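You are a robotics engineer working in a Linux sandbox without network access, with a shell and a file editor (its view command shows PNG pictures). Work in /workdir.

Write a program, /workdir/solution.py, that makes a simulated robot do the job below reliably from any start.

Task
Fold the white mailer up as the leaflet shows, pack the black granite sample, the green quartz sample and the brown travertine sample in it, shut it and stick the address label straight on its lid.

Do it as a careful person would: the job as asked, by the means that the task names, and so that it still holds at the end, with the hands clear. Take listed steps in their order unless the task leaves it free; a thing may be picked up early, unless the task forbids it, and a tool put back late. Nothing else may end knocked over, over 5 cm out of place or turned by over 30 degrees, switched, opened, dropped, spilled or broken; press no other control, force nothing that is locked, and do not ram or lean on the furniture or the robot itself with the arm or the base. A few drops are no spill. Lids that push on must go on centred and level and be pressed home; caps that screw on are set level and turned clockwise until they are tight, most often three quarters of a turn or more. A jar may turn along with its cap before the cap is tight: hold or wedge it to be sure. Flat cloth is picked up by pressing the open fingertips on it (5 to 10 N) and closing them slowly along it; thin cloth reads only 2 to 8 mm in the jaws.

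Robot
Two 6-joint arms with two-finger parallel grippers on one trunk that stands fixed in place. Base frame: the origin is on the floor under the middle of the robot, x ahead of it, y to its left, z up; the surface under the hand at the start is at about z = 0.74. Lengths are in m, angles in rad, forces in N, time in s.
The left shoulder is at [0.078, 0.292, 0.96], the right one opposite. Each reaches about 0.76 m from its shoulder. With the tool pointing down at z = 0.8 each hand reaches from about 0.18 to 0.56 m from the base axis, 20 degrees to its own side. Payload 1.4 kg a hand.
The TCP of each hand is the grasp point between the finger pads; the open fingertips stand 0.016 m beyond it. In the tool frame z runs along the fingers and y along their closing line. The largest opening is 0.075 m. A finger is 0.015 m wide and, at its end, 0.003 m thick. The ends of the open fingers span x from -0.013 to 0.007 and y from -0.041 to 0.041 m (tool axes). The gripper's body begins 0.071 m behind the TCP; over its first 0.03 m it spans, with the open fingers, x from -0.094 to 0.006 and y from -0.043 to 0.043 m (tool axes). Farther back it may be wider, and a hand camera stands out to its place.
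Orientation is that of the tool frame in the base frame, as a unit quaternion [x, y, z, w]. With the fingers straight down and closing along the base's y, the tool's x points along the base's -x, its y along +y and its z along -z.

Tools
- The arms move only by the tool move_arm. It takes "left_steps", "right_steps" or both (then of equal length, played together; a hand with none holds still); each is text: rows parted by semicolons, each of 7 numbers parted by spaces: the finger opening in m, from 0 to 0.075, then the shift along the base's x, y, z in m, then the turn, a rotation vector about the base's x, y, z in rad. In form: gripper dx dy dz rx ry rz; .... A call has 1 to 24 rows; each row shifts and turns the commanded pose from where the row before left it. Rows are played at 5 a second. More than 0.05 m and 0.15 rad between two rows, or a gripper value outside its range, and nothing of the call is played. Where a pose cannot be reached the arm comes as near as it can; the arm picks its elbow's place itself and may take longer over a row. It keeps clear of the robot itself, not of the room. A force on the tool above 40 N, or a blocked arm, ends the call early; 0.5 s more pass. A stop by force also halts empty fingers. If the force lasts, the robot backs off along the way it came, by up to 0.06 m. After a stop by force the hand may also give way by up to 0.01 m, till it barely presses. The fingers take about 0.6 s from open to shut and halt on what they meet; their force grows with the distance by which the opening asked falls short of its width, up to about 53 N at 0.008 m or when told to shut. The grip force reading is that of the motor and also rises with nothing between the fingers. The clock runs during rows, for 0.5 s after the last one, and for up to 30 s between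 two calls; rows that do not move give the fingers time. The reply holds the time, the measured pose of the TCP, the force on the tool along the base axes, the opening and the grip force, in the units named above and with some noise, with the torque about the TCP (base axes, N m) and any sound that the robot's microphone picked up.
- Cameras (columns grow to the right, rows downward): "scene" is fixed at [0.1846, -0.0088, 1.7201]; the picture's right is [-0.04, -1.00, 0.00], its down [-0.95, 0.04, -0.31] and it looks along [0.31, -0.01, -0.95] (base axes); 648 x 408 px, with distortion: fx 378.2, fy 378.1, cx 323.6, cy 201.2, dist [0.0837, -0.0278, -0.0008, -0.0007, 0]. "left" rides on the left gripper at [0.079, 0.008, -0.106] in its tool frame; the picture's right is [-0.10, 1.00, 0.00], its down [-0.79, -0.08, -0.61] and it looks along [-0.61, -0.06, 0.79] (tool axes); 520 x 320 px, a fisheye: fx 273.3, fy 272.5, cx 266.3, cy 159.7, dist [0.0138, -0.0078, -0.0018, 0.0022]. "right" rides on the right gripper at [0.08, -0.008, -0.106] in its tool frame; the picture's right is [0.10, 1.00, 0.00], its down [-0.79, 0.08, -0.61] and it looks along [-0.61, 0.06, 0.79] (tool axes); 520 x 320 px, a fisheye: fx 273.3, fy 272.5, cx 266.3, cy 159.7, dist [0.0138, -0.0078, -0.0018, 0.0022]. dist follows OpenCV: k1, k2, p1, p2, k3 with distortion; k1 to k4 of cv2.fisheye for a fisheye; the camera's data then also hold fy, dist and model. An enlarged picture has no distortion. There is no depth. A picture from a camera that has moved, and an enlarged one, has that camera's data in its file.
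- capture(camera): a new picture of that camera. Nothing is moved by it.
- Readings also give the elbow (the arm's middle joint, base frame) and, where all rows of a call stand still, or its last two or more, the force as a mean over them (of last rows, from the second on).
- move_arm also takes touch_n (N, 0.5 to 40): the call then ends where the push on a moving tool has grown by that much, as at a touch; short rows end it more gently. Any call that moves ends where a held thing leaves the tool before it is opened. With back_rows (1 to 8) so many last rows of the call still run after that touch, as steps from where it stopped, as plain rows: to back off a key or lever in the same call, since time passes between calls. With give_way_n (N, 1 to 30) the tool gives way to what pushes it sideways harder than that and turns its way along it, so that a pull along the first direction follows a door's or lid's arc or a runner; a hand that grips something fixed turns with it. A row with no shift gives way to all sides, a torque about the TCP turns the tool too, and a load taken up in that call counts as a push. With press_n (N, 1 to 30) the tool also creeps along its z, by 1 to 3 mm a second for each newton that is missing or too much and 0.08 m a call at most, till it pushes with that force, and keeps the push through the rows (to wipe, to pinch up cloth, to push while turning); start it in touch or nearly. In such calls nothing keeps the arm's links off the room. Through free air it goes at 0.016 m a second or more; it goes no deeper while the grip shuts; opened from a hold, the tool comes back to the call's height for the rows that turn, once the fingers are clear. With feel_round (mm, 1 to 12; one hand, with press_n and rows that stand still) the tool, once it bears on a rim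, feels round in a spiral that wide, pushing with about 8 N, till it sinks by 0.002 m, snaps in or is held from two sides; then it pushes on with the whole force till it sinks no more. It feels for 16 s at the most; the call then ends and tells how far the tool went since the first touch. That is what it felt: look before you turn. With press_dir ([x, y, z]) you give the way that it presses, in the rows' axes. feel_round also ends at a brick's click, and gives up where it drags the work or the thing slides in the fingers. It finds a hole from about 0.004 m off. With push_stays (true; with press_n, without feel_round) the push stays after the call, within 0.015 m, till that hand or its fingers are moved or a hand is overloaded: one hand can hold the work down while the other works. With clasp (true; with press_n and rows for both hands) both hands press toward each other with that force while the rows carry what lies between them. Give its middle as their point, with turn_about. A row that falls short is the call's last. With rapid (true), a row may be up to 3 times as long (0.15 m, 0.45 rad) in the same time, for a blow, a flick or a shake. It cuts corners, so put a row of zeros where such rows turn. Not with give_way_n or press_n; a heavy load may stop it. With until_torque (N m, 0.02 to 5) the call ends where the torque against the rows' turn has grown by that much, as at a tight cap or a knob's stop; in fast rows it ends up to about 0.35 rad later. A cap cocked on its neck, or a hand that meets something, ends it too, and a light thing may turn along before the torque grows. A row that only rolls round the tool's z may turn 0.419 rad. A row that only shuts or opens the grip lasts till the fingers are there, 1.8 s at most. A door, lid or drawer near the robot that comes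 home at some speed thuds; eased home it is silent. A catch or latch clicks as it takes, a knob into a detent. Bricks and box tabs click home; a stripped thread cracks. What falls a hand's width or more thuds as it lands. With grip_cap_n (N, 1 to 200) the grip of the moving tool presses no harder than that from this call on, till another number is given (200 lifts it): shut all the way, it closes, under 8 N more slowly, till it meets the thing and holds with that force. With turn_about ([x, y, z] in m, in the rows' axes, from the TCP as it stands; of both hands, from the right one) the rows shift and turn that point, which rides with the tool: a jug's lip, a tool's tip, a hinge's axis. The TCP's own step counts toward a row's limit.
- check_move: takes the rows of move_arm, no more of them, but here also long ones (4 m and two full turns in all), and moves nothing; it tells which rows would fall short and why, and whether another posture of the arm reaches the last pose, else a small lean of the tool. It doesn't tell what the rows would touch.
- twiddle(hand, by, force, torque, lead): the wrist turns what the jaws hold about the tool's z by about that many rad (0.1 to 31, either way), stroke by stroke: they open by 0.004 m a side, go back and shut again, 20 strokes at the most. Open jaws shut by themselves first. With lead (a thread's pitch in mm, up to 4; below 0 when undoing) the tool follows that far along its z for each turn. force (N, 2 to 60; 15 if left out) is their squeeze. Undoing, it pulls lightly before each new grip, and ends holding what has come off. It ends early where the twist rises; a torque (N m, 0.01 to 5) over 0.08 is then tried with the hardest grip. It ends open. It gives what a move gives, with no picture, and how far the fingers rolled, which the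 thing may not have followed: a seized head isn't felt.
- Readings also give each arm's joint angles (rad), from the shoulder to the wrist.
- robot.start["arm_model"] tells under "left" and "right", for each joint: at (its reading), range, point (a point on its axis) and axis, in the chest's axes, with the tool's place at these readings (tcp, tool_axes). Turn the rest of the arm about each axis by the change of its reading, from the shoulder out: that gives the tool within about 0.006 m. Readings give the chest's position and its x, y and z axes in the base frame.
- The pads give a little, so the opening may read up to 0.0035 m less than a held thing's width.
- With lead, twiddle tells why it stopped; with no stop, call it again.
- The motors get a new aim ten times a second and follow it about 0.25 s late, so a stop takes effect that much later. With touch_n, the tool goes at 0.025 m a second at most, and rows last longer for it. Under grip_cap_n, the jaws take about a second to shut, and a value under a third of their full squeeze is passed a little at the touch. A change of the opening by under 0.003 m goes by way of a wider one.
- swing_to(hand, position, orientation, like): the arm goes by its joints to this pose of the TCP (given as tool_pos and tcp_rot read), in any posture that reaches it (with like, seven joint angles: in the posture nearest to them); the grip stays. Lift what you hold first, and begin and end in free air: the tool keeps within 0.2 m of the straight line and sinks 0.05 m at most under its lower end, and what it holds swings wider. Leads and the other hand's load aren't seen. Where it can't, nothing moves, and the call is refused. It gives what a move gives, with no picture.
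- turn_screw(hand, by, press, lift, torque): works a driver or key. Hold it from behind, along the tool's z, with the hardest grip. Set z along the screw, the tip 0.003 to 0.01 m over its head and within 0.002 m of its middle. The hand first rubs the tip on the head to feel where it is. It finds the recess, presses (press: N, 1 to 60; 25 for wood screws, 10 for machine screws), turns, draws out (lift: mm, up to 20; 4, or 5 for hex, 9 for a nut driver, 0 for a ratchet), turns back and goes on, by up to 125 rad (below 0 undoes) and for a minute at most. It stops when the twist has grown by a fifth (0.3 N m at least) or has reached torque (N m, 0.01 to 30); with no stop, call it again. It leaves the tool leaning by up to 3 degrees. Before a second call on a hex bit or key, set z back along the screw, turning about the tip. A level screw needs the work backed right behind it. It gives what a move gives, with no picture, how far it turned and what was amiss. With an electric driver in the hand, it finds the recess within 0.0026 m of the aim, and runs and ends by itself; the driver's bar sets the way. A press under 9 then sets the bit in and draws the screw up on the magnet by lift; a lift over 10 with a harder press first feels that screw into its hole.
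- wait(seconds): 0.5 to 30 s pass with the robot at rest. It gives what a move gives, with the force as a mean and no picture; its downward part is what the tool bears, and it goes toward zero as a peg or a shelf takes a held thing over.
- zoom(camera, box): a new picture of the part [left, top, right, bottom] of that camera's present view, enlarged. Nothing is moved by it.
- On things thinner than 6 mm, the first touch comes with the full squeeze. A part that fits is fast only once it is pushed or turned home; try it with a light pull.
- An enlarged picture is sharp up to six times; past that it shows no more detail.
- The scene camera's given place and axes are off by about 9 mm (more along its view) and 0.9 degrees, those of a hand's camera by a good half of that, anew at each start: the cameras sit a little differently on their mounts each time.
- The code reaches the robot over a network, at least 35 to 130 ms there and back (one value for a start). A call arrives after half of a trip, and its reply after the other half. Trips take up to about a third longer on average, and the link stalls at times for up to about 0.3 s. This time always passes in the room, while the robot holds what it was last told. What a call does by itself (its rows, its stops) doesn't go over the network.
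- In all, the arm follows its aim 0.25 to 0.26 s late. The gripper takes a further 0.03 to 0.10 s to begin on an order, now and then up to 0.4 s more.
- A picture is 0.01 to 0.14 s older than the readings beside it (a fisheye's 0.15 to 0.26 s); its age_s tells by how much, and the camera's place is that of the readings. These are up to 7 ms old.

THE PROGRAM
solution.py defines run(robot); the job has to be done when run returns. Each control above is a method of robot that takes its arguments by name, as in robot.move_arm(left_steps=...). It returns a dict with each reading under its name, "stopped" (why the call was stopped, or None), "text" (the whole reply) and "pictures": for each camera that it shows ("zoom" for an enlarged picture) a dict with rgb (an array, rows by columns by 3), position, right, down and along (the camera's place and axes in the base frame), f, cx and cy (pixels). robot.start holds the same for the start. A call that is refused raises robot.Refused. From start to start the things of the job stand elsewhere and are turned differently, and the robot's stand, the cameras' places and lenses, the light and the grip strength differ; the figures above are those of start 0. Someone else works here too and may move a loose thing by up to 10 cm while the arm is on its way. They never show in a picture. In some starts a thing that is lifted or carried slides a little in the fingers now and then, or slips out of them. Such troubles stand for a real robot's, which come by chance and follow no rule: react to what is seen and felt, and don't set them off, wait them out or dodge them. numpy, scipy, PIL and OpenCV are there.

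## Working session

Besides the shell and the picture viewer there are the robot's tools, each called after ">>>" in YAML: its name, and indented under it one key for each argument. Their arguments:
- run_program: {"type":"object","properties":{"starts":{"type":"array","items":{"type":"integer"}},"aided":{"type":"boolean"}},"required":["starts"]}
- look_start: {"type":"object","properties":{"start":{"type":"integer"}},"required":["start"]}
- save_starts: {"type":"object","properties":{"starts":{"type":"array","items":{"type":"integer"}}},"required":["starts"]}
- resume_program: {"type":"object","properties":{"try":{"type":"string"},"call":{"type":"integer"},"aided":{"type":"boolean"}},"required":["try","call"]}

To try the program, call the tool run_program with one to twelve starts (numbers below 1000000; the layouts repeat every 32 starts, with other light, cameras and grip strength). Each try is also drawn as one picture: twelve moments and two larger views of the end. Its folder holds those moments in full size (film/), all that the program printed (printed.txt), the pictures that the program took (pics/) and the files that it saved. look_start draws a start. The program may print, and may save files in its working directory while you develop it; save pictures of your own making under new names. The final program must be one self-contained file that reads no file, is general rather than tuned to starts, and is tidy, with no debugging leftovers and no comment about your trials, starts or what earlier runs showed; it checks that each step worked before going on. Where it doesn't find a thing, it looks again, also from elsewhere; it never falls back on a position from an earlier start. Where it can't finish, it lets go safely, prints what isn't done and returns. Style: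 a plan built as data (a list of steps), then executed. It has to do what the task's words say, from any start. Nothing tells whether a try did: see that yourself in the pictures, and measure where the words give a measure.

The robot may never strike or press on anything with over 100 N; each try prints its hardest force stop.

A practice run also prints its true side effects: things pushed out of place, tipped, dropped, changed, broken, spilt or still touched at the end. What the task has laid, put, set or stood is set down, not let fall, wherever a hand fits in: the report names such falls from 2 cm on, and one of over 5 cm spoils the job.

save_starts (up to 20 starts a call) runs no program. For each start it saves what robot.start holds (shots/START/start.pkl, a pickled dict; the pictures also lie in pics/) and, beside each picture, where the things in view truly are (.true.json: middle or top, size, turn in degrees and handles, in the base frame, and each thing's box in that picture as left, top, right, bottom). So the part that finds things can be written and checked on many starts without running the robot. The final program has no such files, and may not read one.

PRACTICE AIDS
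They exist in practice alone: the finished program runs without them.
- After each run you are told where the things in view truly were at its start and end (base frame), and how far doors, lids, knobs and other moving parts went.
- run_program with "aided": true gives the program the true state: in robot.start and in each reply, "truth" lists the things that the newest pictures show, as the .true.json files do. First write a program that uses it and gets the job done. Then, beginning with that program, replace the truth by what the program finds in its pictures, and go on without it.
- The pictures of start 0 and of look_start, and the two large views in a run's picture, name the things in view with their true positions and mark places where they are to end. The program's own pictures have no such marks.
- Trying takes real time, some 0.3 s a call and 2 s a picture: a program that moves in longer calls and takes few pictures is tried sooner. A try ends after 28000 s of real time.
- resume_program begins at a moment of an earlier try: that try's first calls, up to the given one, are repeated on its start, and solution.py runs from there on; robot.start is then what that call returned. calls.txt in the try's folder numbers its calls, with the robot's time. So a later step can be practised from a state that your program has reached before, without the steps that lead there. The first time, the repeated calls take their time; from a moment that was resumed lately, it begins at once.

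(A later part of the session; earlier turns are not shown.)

```bash
cd /workdir; ls; wc -l src/*
```

```text
dev
lg.sh
mont.py
pics
runs
shots
solution.py
src
start0
   214 src/a_geom.py
   296 src/b_arms.py
   394 src/c_eyes.py
   137 src/d_things.py
   179 src/e_ways.py
   145 src/f_job.py
   152 src/g_places.py
   120 src/h_stones.py
   307 src/i_fold.py
   145 src/j_lid.py
    17 src/y_plan.py
  2106 total
```

```bash
cd /workdir; cat src/a_geom.py src/b_arms.py
```

```text
"""Folds the mailer, packs the three stone samples, shuts the lid and sticks the label on.

Lengths are in mm and angles in degrees; poses are 4 x 4 matrices.  A hand's pose is that of
the point between its fingertips.  The mailer's frame has u to the right and v toward the lid.
"""
import re

import cv2
import numpy as np
from scipy import ndimage, optimize
from scipy.spatial import cKDTree
from scipy.spatial.transform import Rotation

L, R = "left", "right"
SIDE = {L: -1, R: 1}
OTHER = {L: R, R: L}
EX, EY, UP = np.eye(3)
TABLE = 740.0
CARD = 3.0
TIP = 16.0
WIDE = 75.0


# ---------------------------------------------------------------- geometry

def unit(v):
    v = np.asarray(v, float)
    return v / np.linalg.norm(v)


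def shift(*d):
    T = np.eye(4)
    T[:3, 3] = d[0] if len(d) == 1 else d
    return T


def spun(vector, about=(0, 0, 0)):
    """The turn by a rotation vector about a point."""
    T = np.eye(4)
    T[:3, :3] = cv2.Rodrigues(np.radians(np.array(vector, float)))[0]
    T[:3, 3] = about - T[:3, :3] @ about
    return T


def turn(axis, angle, about=(0, 0, 0)):
    return spun(unit(axis) * angle, about)


def nudge(six, about=(0, 0, 0)):
    return shift(six[:3]) @ spun(six[3:], about)


def frame(at, z, y):
    z = unit(z)
    y = unit(y - z * np.dot(y, z))
    T = shift(at)
    T[:3, :3] = np.column_stack([np.cross(y, z), y, z])
    return T


def inverse(T):
    return np.linalg.inv(T)


def apply(T, points):
    return np.asarray(points, float) @ T[:3, :3].T + T[:3, 3]


def rotvec(T):
    return np.degrees(Rotation.from_matrix(T[:3, :3]).as_rotvec())


def heading(angle):
    return np.array([np.cos(np.radians(angle)), np.sin(np.radians(angle)), 0.0])


def yaw_of(T):
    return np.degrees(np.arctan2(T[1, 0], T[0, 0]))


def wrap(angle, period=360.0):
    return (angle + period / 2) % period - period / 2


def lying(x, y, yaw, z=TABLE + CARD / 2):
    return shift(x, y, z) @ turn(UP, yaw)


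def posed(x, y, z, yaw, pitch=0, roll=0):
    return lying(x, y, yaw, z) @ turn(EX, pitch) @ turn(EY, roll)


def between(A, B):
    """The shift and the rotation vector that lead from one pose to another."""
    return np.r_[(B - A)[:3, 3], rotvec(B @ inverse(A))]


def blend(A, B, share):
    return nudge(between(A, B) * share, A[:3, 3]) @ A


def sided(hand, T):
    """A pose given for the right hand in the mailer's frame, mirrored if it is for the left."""
    return T if hand == R else np.diag([-1, 1, 1, 1.0]) @ T @ np.diag([1, -1, 1, 1.0])


def tool(at, out, ahead, spin):
    """A right hand that leans outward and toward +v; at spin 0 its jaws close along u, at 90 along v."""
    z = -unit([np.tan(np.radians(out)), np.tan(np.radians(ahead)), 1])
    return frame(at, z, np.cross(z, heading(spin - 90)))


def along_outline(outline, step):
    corners = np.array(outline, float)
    points = [np.linspace(a, b, max(1, int(np.linalg.norm(b - a) / step)), endpoint=False)
              for a, b in zip(corners, np.roll(corners, -1, 0))]
    return np.pad(np.vstack(points), ((0, 0), (0, 1)))


def inside(outline, points, rim=0.0):
    """Which points lie within a convex outline that runs anticlockwise."""
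    corners = np.array(outline, float)
    sides = np.roll(corners, -1, 0) - corners
    normals = np.c_[sides[:, 1], -sides[:, 0]] / np.linalg.norm(sides, axis=1)[:, None]
    return (points[..., :2] @ normals.T - (corners * normals).sum(1)).max(-1) < rim


def over_outline(outline, step):
    low, high = np.min(outline, 0), np.max(outline, 0)
    grid = np.mgrid[low[0]:high[0]:step, low[1]:high[1]:step, :1].reshape(3, -1).T
    return np.vstack([grid[inside(outline, grid, -2)], along_outline(outline, step)])


def rectangle(a, b):
    return [(a / 2, -b / 2), (a / 2, b / 2), (-a / 2, b / 2), (-a / 2, -b / 2)]


def block_points(T, size):
    """Points on the top and the sides of a block, whose pose is that of the middle of its foot."""
    outline = rectangle(*size[:2])
    rings = [along_outline(outline, 10) + (0, 0, z) for z in np.arange(0, size[2], 10)]
    return apply(T, np.vstack(rings + [over_outline(outline, 10) + (0, 0, size[2])]))


# ---------------------------------------------------------------- the mailer

def blank():
    """The panels of the flat blank: name -> (parent, point on the crease, way out, outline)."""
    def both(half):
        return half + [(-u, v) for u, v in half[::-1]]

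    panels = {
        "base": (None, None, None, both([(83.2, -54), (83.2, 54)])),
        "front": ("base", (0, -54), (0, -1), both([(80.3, -128.5), (80.3, -54)])),
        "back": ("base", (0, 54), (0, 1), both([(80.3, 54), (80.3, 128.5)])),
        "lid": ("back", (0, 128.5), (0, 1), both([(72.3, 128.5), (72.3, 233)])),
        "flap": ("lid", (0, 233), (0, 1), both([(67.3, 233), (67.3, 280), (64.6, 290.1), (56.4, 298.3), (46.3, 301)])),
    }
    ear = [(80, 57), (129.3, 57), (129.3, 110.5), (104.5, 125), (80, 126)]
    wing = [(72.3, 130.3), (96, 136.6), (114, 149), (137.5, 175.5), (137.5, 203), (72.3, 225.5)]
    for side, s in SIDE.items():
        for name, parent, at, outline in (
                ("outer", "base", 83.2, [(83.2, -55.2), (158.2, -55.2), (158.2, 55.2), (83.2, 55.2)]),
                ("top", side + " outer", 158.2, [(158.2, -51), (165, -51), (165, 51), (158.2, 51)]),
                ("inner", side + " top", 165, [(165, -51), (237.3, -48), (237.3, 48), (165, 51)]),
                ("back ear", "back", 80, ear),
                ("front ear", "front", 80, [(u, -v) for u, v in ear[::-1]]),
                ("wing", "lid", 72.3, wing)):
            panels[side + " " + name] = (parent, (s * at, 0), (s, 0), [(s * u, v) for u, v in outline[::s]])
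    return panels


PANELS = blank()
CREASES = list(PANELS)[1:]
PANEL_POINTS = {name: over_outline(panel[3], 10) for name, panel in PANELS.items()}


def hangs_on(name, crease):
    return name is not None and (name == crease or hangs_on(PANELS[name][0], crease))


class Mailer:
    """The pose of the mailer's base and the angle of each crease."""

    def __init__(self, pose, angles=None):
        self.pose = pose
        self.angles = {**dict.fromkeys(CREASES, 0.0), **(angles or {})}
        self.known = {"base": pose}

    def bent(self, angles):
        return Mailer(self.pose, {**self.angles, **angles})

    def at(self, pose):
        return Mailer(pose, self.angles)

    def panel(self, name):
        """The transform from the flat blank to where this panel is."""
        if name not in self.known:
            parent, point, out, _ = PANELS[name]
            self.known[name] = self.panel(parent) @ turn((out[1], -out[0], 0), self.angles[name], (*point, 0))
        return self.known[name]

    def faces(self):
        return [apply(self.panel(name), np.pad(panel[3], ((0, 0), (0, 1)))) for name, panel in PANELS.items()]

    def point(self, name, u, v, w=0.0):
        return apply(self.panel(name), (u, v, w))

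    def grip(self, name, u, v, way, flip=1):
        """A hand with the panel between its fingers, which point along `way` in the flat blank."""
        return self.panel(name) @ frame((u, v, 0), heading(way), flip * UP)

    def points(self, without=()):
        return np.vstack([apply(self.panel(name), P) for name, P in PANEL_POINTS.items() if name not in without])


# ---------------------------------------------------------------- the arms

SHOULDER = {L: np.array([60.0, 300, 960]), R: np.array([60.0, -300, 960])}
UPPER_ARM, FOREARM, WRIST_LINK = 264.0, np.array([245.0, 60.0]), 74.0
WRIST = np.array([-44.0, 0, -182.3])
JOINT_MIDDLE, JOINT_SWAY = np.array([0, 15, 88.5, 0, 0, 0]), np.array([170, 103, 86.5, 88, 88, 118])
CHEST_X, CHEST_Z = 168.0, 875.0
CAMERA_RADIUS = 22

# Balls that cover a finger (y from its inner face), the rest of the hand and the arm's links.
FINGER_BALLS = np.array([(0, 1, -5, 6), (-2, 3, -16, 8), (-14, 3, -16, 7), (-4, 5, -30, 10), (-26, 5, -30, 10), (-8, 9, -46, 14),
                         (-42, 9, -46, 14), (-10, 13, -62, 16), (-44, 13, -62, 16), (-78, 13, -64, 16)], float)
HAND_BALLS = np.array([(x, y, -92, 24) for x in (-18, -44, -70) for y in (-22, 22)]
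                      + [(20, 0, -135, 15), (52, 0, -135, 15), (86, 0, -131, CAMERA_RADIUS), (-44, 0, -130, 36), (-44, 0, -160, 36)], float)
LINK_RADII = np.array([35, 35, 34, 36] + [41] * 6 + [43] * 2, float)
RADII = np.r_[FINGER_BALLS[:, 3], FINGER_BALLS[:, 3], HAND_BALLS[:, 3], LINK_RADII]
FINGERS = 2 * len(FINGER_BALLS)
GUARD = np.where(np.arange(len(RADII)) >= len(RADII) - len(LINK_RADII) - 2, 12.0, 0.0)


class Trouble(Exception):
    """A step did not work out."""


def joints_for(hand, T):
    """The arm's joint angles (rad) for hand poses, and how many degrees they keep from their ends."""
    wrist = T[..., :3, :3] @ WRIST + T[..., :3, 3] - SHOULDER[hand]
    swing = np.arctan2(wrist[..., 1], wrist[..., 0])
    out = np.stack([np.cos(swing), np.sin(swing), 0 * swing], -1)
    x, z = T[..., :3, 0], T[..., :3, 2]
    sideways = np.arcsin(np.clip(np.sum(z * np.cross(UP, out), -1), -1, 1))
    pitch = np.arctan2(-z[..., 2], np.sum(z * out, -1))
    top = np.sin(pitch)[..., None] * out + np.cos(pitch)[..., None] * UP
    roll = np.arctan2(np.sum(np.cross(x, top) * z, -1), -np.sum(x * top, -1))
    radius = np.sum(wrist * out, -1)
    far, high = radius - 20 - WRIST_LINK * np.cos(pitch), wrist[..., 2] + WRIST_LINK * np.sin(pitch)
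    span, lower = np.hypot(far, high), np.linalg.norm(FOREARM)
    lift = np.arctan2(far, high) - np.arccos(np.clip((UPPER_ARM ** 2 + span ** 2 - lower ** 2) / (2 * UPPER_ARM * span), -1, 1))
    slope = np.arctan2(UPPER_ARM * np.cos(lift) - high, far - UPPER_ARM * np.sin(lift)) + np.arctan2(FOREARM[1], FOREARM[0])
    q = np.stack([swing, lift, slope - lift + np.pi / 2, pitch - slope, sideways, roll], -1)
    spare = (JOINT_SWAY - np.abs(np.degrees(q) - JOINT_MIDDLE)).min(-1)
    return q, np.minimum(spare, np.minimum(UPPER_ARM + lower - 8 - span, radius - 110) / 2)


def arm_at(hand, q):
    """The hand's poses for joint angles, and the middles of the balls that cover the links."""
    q = np.moveaxis(q, -1, 0)[..., None]
    out = np.cos(q[0]) * EX + np.sin(q[0]) * EY

    def axes(slope):
        return np.cos(slope) * out - np.sin(slope) * UP, np.sin(slope) * out + np.cos(slope) * UP

    slope = q[1] + q[2] - np.pi / 2
    along, top = axes(slope + q[3])
    shoulder = SHOULDER[hand] + 20 * out
    elbow = shoulder + UPPER_ARM * axes(q[1])[1]
    knuckle = elbow + FOREARM[0] * axes(slope)[0] + FOREARM[1] * axes(slope)[1]
    wrist = knuckle + WRIST_LINK * along
    z = np.cos(q[4]) * along + np.sin(q[4]) * np.cross(UP, out)
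    x = np.sin(q[5]) * np.cross(top, z) - np.cos(q[5]) * top
    T = np.zeros(x.shape[:-1] + (4, 4))
    T[..., :3, :] = np.stack([x, np.cross(z, x), z, wrist - WRIST[0] * x - WRIST[2] * z], -1)
    T[..., 3, 3] = 1
    links = [wrist, wrist + 40 * top, (wrist + knuckle) / 2, knuckle] + [elbow + (knuckle - elbow) * t for t in np.arange(6) / 6]
    return T, np.stack(links + [shoulder + (elbow - shoulder) * t for t in (0.4, 0.7)], -2)


def within_reach(hand, T):
    """A pose with the same place of the fingertips, leaning otherwise where a joint would be near its end."""
    for _ in range(12):
        q = np.clip(np.degrees(joints_for(hand, T)[0]) - JOINT_MIDDLE, 5 - JOINT_SWAY, JOINT_SWAY - 5) + JOINT_MIDDLE
        near = arm_at(hand, np.radians(q))[0]
        T = shift((T - near)[:3, 3]) @ near
    return T


def joints_moved(hand, T, offsets):
    q = joints_for(hand, T)[0]
    return arm_at(hand, q + np.radians(offsets))[0] @ inverse(arm_at(hand, q)[0]) @ T


def truly(hand, T, errors):
    """Where a hand is that reads as T, given the errors of the arm's joints and of its foot."""
    return nudge(errors[6:], SHOULDER[hand]) @ joints_moved(hand, T, errors[:6])


def as_read(hand, T, errors):
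    return joints_moved(hand, inverse(nudge(errors[6:], SHOULDER[hand])) @ T, -errors[:6])


def balls_at(hand, q, gap):
    T, links = arm_at(hand, q)
    finger = FINGER_BALLS[:, :3] + (0, gap / 2, 0)
    local = np.vstack([finger, finger * (1, -1, 1), HAND_BALLS[:, :3]])
    return np.concatenate([local @ np.swapaxes(T[..., :3, :3], -1, -2) + T[..., None, :3, 3], links], -2)


def before_chest(points, radii):
    """How far the middles of balls keep from the chest, which the larger ones may overlap a little."""
    return np.maximum(points[..., 0] - CHEST_X, points[..., 2] - CHEST_Z) + np.where(radii == CAMERA_RADIUS, -3, radii / 3)


class Room:
    """What an arm has to keep clear of: the table, the chest, points on things and the other arm."""

    def __init__(self, points, other=None, bulk=0, floor=TABLE):
        self.tree = cKDTree(points)
        self.other, self.floor = other, floor
        self.radii = RADII + bulk * np.isin(np.arange(len(RADII)), (0, len(FINGER_BALLS)))

    def clearance(self, balls):
        """The free space round each ball."""
        fixed = np.minimum(balls[..., 2] - self.floor, before_chest(balls, RADII))
        free = np.minimum(fixed, self.tree.query(balls, distance_upper_bound=90)[0])
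        if self.other is not None:
            squares = (balls ** 2).sum(-1)[..., None] + (self.other ** 2).sum(-1) - 2 * balls @ self.other.T
            free = np.minimum(free, (np.sqrt(np.abs(squares)) - RADII - GUARD).min(-1) - GUARD)
        return free - self.radii

    def route(self, hand, start, goal, gap):
        """Joint angles to go through, bent away from all that is near the straight way."""
        def ways(bends, count):
            t = np.linspace(0, 1, count)[:, None]
            shapes = np.stack([np.interp(t[:, 0], np.linspace(0, 1, 5), row) for row in np.eye(5)[1:4]], 1)
            q = start + t * (goal - start) + shapes @ bends
            limit = np.maximum(np.radians(JOINT_SWAY - 4), np.abs(start + t * (goal - start) - np.radians(JOINT_MIDDLE)))
            return np.radians(JOINT_MIDDLE) + np.clip(q - np.radians(JOINT_MIDDLE), -limit, limit)

        def judge(bends, count):
            balls = balls_at(hand, ways(bends, count), gap)
            free = self.clearance(balls).min(-1)
            steps = np.linalg.norm(np.diff(balls[..., :-len(LINK_RADII), :], axis=-3), axis=-1).max(-1)
            danger = np.exp(np.minimum((24 - np.minimum(free[..., 1:], free[..., :-1] + steps) + steps / 4) / 5, 12))
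            return (steps * (1 + danger)).sum(-1), free, steps.sum(-1)

        rng = np.random.default_rng(0)
        best = np.zeros((3, 6))
        count = int(np.clip(judge(best, 12)[2] / 12, 8, 48))
        cost, free, _ = judge(best, count)
        wanted = min(22, free[0] - 3, free[-1] - 3)
        straight = free.min() >= wanted and (np.mean(free > 20) > 0.6 or count < 12)
        for spread in () if straight else (0.1, 0.3, 0.15, 0.5, 0.2, 0.1, 0.35, 0.15, 0.08, 0.1, 0.05, 0.05):
            noise = (rng.normal(size=(40, 1, 6)) * [[0.7], [1], [0.7]] + rng.normal(size=(40, 3, 6)) / 2) * [0.5, 0.7, 0.7, 1, 1, 1]
            tries = best * rng.uniform(0.6, 1.05, (40, 1, 1)) + spread * noise
            costs, frees, _ = judge(tries, count)
            if costs.min() < cost:
                best, cost, free = tries[costs.argmin()], costs.min(), frees[costs.argmin()]
        if free.min() < min(wanted, 4) - 3:
            raise Trouble("the %s hand has no free way" % hand)
        return ways(best, 13 if best.any() else 2 + int(np.abs(goal - start).max() / 0.25))[1:]


class Arms:
    """Moves the hands through poses and keeps track of what they were last told."""

    def __init__(self, robot):
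        self.robot = robot
        self.reply = robot.start
        self.heard = ""
        self.carrying = False
        self.errors = {hand: np.zeros(12) for hand in SIDE}
        self.aim = {hand: self.pose(hand) for hand in SIDE}
        self.gap = {hand: min(WIDE, self.opening(hand)) for hand in SIDE}

    def pose(self, hand):
        T = shift(1000 * np.array(self.reply[hand + "_tool_pos"]))
        T[:3, :3] = Rotation.from_quat(self.reply[hand + "_tcp_rot"]).as_matrix()
        return truly(hand, T @ shift(0, 0, TIP), self.errors[hand])

    def correct(self, hand, errors):
        self.aim[hand] = truly(hand, as_read(hand, self.aim[hand], self.errors[hand]), errors)
        self.errors[hand] = errors.copy()

    def opening(self, hand):
        return 1000 * self.reply[hand + "_opening"]

    def force(self, hand):
        return np.array(self.reply[hand + "_wrist_force"])

    def spare(self, hand, poses):
        """How far the joints keep from their ends in these poses."""
        first = joints_for(hand, poses)[1]
        return np.where(first < -8, first, joints_for(hand, as_read(hand, poses, self.errors[hand]))[1])

    def balls(self, hand):
        return balls_at(hand, joints_for(hand, self.pose(hand))[0], self.gap[hand])

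    def _rows(self, paths, gaps, step):
        """The rows of move_arm for these poses, and for each row the number of the pose it leads to."""
        rows, leads_to = {hand: [] for hand in paths}, []
        for i in range(len(next(iter(paths.values())))):
            legs = {}
            for hand, poses in paths.items():
                a, b = (as_read(hand, T, self.errors[hand]) @ shift(0, 0, -TIP) for T in (poses[i - 1] if i else self.aim[hand], poses[i]))
                legs[hand] = np.r_[(b - a)[:3, 3] / 1000, np.radians(rotvec(b @ inverse(a)))]
            size = max(max(np.linalg.norm(leg[:3]) * 1000, np.linalg.norm(leg[3:]) * 220) for leg in legs.values())
            count = max(1, int(np.ceil(size / step)))
            leads_to += [i] * count
            for hand, leg in legs.items():
                rows[hand] += [" ".join("%.6f" % x for x in (gaps[hand][i] / 1000, *leg / count))] * count
        return rows, leads_to

    def move(self, paths, gaps=None, step=30, **options):
        """Runs the hands through their lists of poses; True where a touch ended it."""
        gaps = {hand: np.broadcast_to((gaps or {}).get(hand, self.gap[hand]), len(poses)) for hand, poses in paths.items()}
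        rows, leads_to = self._rows(paths, gaps, step)
        self.gap.update({hand: gaps[hand][-1] for hand in paths})
        fell_short = False
        for first in range(0, len(leads_to), 24):
            self.reply = self.robot.move_arm(**{hand + "_steps": ";".join(rows[hand][first:first + 24]) for hand in rows}, **options)
            self.heard += self.reply["text"]
            why = self.reply["stopped"]
            misses = re.findall(r"short by ([\d.]+) m and ([\d.]+) rad", self.reply["text"])
            fell_short = fell_short or bool(misses)
            out_of_reach = any(float(far) > 0.02 or float(angle) > 0.2 for far, angle in misses)
            if why or out_of_reach:
                self.unload(*paths)
                if why and "left the tool" in why and not self.carrying:
                    row = re.search(r"row (\d+)", why)
                    rest = leads_to[min(first + (int(row.group(1)) if row else 1), len(leads_to)) - 1]
                    return self.move({hand: paths[hand][rest:] for hand in paths}, {hand: gaps[hand][rest:] for hand in paths}, step, **options)
                if out_of_reach or "touch_n" not in options:
                    raise Trouble(why or "a pose is out of reach")
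                return True
        self.aim.update({hand: self.pose(hand) if fell_short else poses[-1] for hand, poses in paths.items()})
        return False

    def follow(self, paths, gaps=None, slack=15, step=10, **options):
        """Like move, but at each pose makes up for what the soft joints fall short, by `slack` at most."""
        lead = {hand: np.zeros((2, 3)) for hand in paths}
        for i in range(len(next(iter(paths.values())))):
            for _ in range(3):
                self.move({hand: [poses[i]] for hand, poses in paths.items()}, gaps and {hand: gaps[hand][i] for hand in gaps}, step, **options)
                most = 0
                for hand, poses in paths.items():
                    now = self.pose(hand)
                    wish = lead[hand] + [(poses[i] - now)[:3, 3], 3 * rotvec(poses[i] @ inverse(now))]
                    more = wish * np.minimum(1, slack / (np.linalg.norm(wish, axis=1, keepdims=True) + 1e-9)) - lead[hand]
                    lead[hand] += more
                    self.aim[hand] = shift(-more[0]) @ turn(more[1] + 1e-9, -np.linalg.norm(more[1]) / 3, poses[i][:3, 3]) @ self.aim[hand]
                    most = max(most, np.linalg.norm(more[0]))
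                if most < 2.5:
                    break

    def go(self, hand, *poses, gap=None, **options):
        return self.move({hand: poses}, None if gap is None else {hand: gap}, **options)

    def back_off(self, hand, distance, **options):
        self.go(hand, self.aim[hand] @ shift(0, 0, -distance), **options)

    def lift(self, hand, height, **options):
        return self.go(hand, shift(0, 0, height) @ self.aim[hand], **options)

    def travel(self, hand, T, things, gap=None, bulk=0):
        """Goes through free air, round the things and the other arm."""
        gap = self.gap[hand] if gap is None else gap
        T = within_reach(hand, T)
        if self.spare(hand, T) < -4:
            raise Trouble("the %s hand cannot take a pose" % hand)
        self.unload(hand)
        start, goal = joints_for(hand, np.array([self.aim[hand], T]))[0]
        way = Room(things, self.balls(OTHER[hand]), bulk).route(hand, start, goal, max(gap, self.gap[hand]))
        self.go(hand, *arm_at(hand, way)[0], gap=gap)

    def jaws(self, hand, gap, **options):
        self.go(hand, *[self.aim[hand]] * 3, gap=gap, **options)

    def settle(self, goals):
        """Makes up for what the soft joints fall short of the goals."""
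        self.unload(*goals)
        self.move({hand: [T] for hand, T in goals.items()})

    def unload(self, *hands):
        """Takes the places of hands that bear nothing as what they were told."""
        self.aim.update({hand: self.pose(hand) for hand in hands})

    def touch(self, hand, depth, force=7):
        """Lowers a hand till it meets something."""
        return self.lift(hand, -depth, touch_n=force)

    def press(self, hand, force):
        """Lets a hand that touches something bear down on it from now on."""
        self.go(hand, *[self.aim[hand]] * 8, press_n=force, press_dir=[0, 0, -1], push_stays=True)
        self.unload(hand)

    def grip(self, hand, least, most, what):
        """Shuts the jaws and makes sure that they hold something of about that thickness."""
        self.jaws(hand, 0, grip_cap_n=200)
        if not least < self.opening(hand) < most:
            raise Trouble("the %s hand has missed %s" % (hand, what))

    def wait(self, seconds):
        self.reply = self.robot.wait(seconds=seconds)
        self.heard += self.reply["text"]
```

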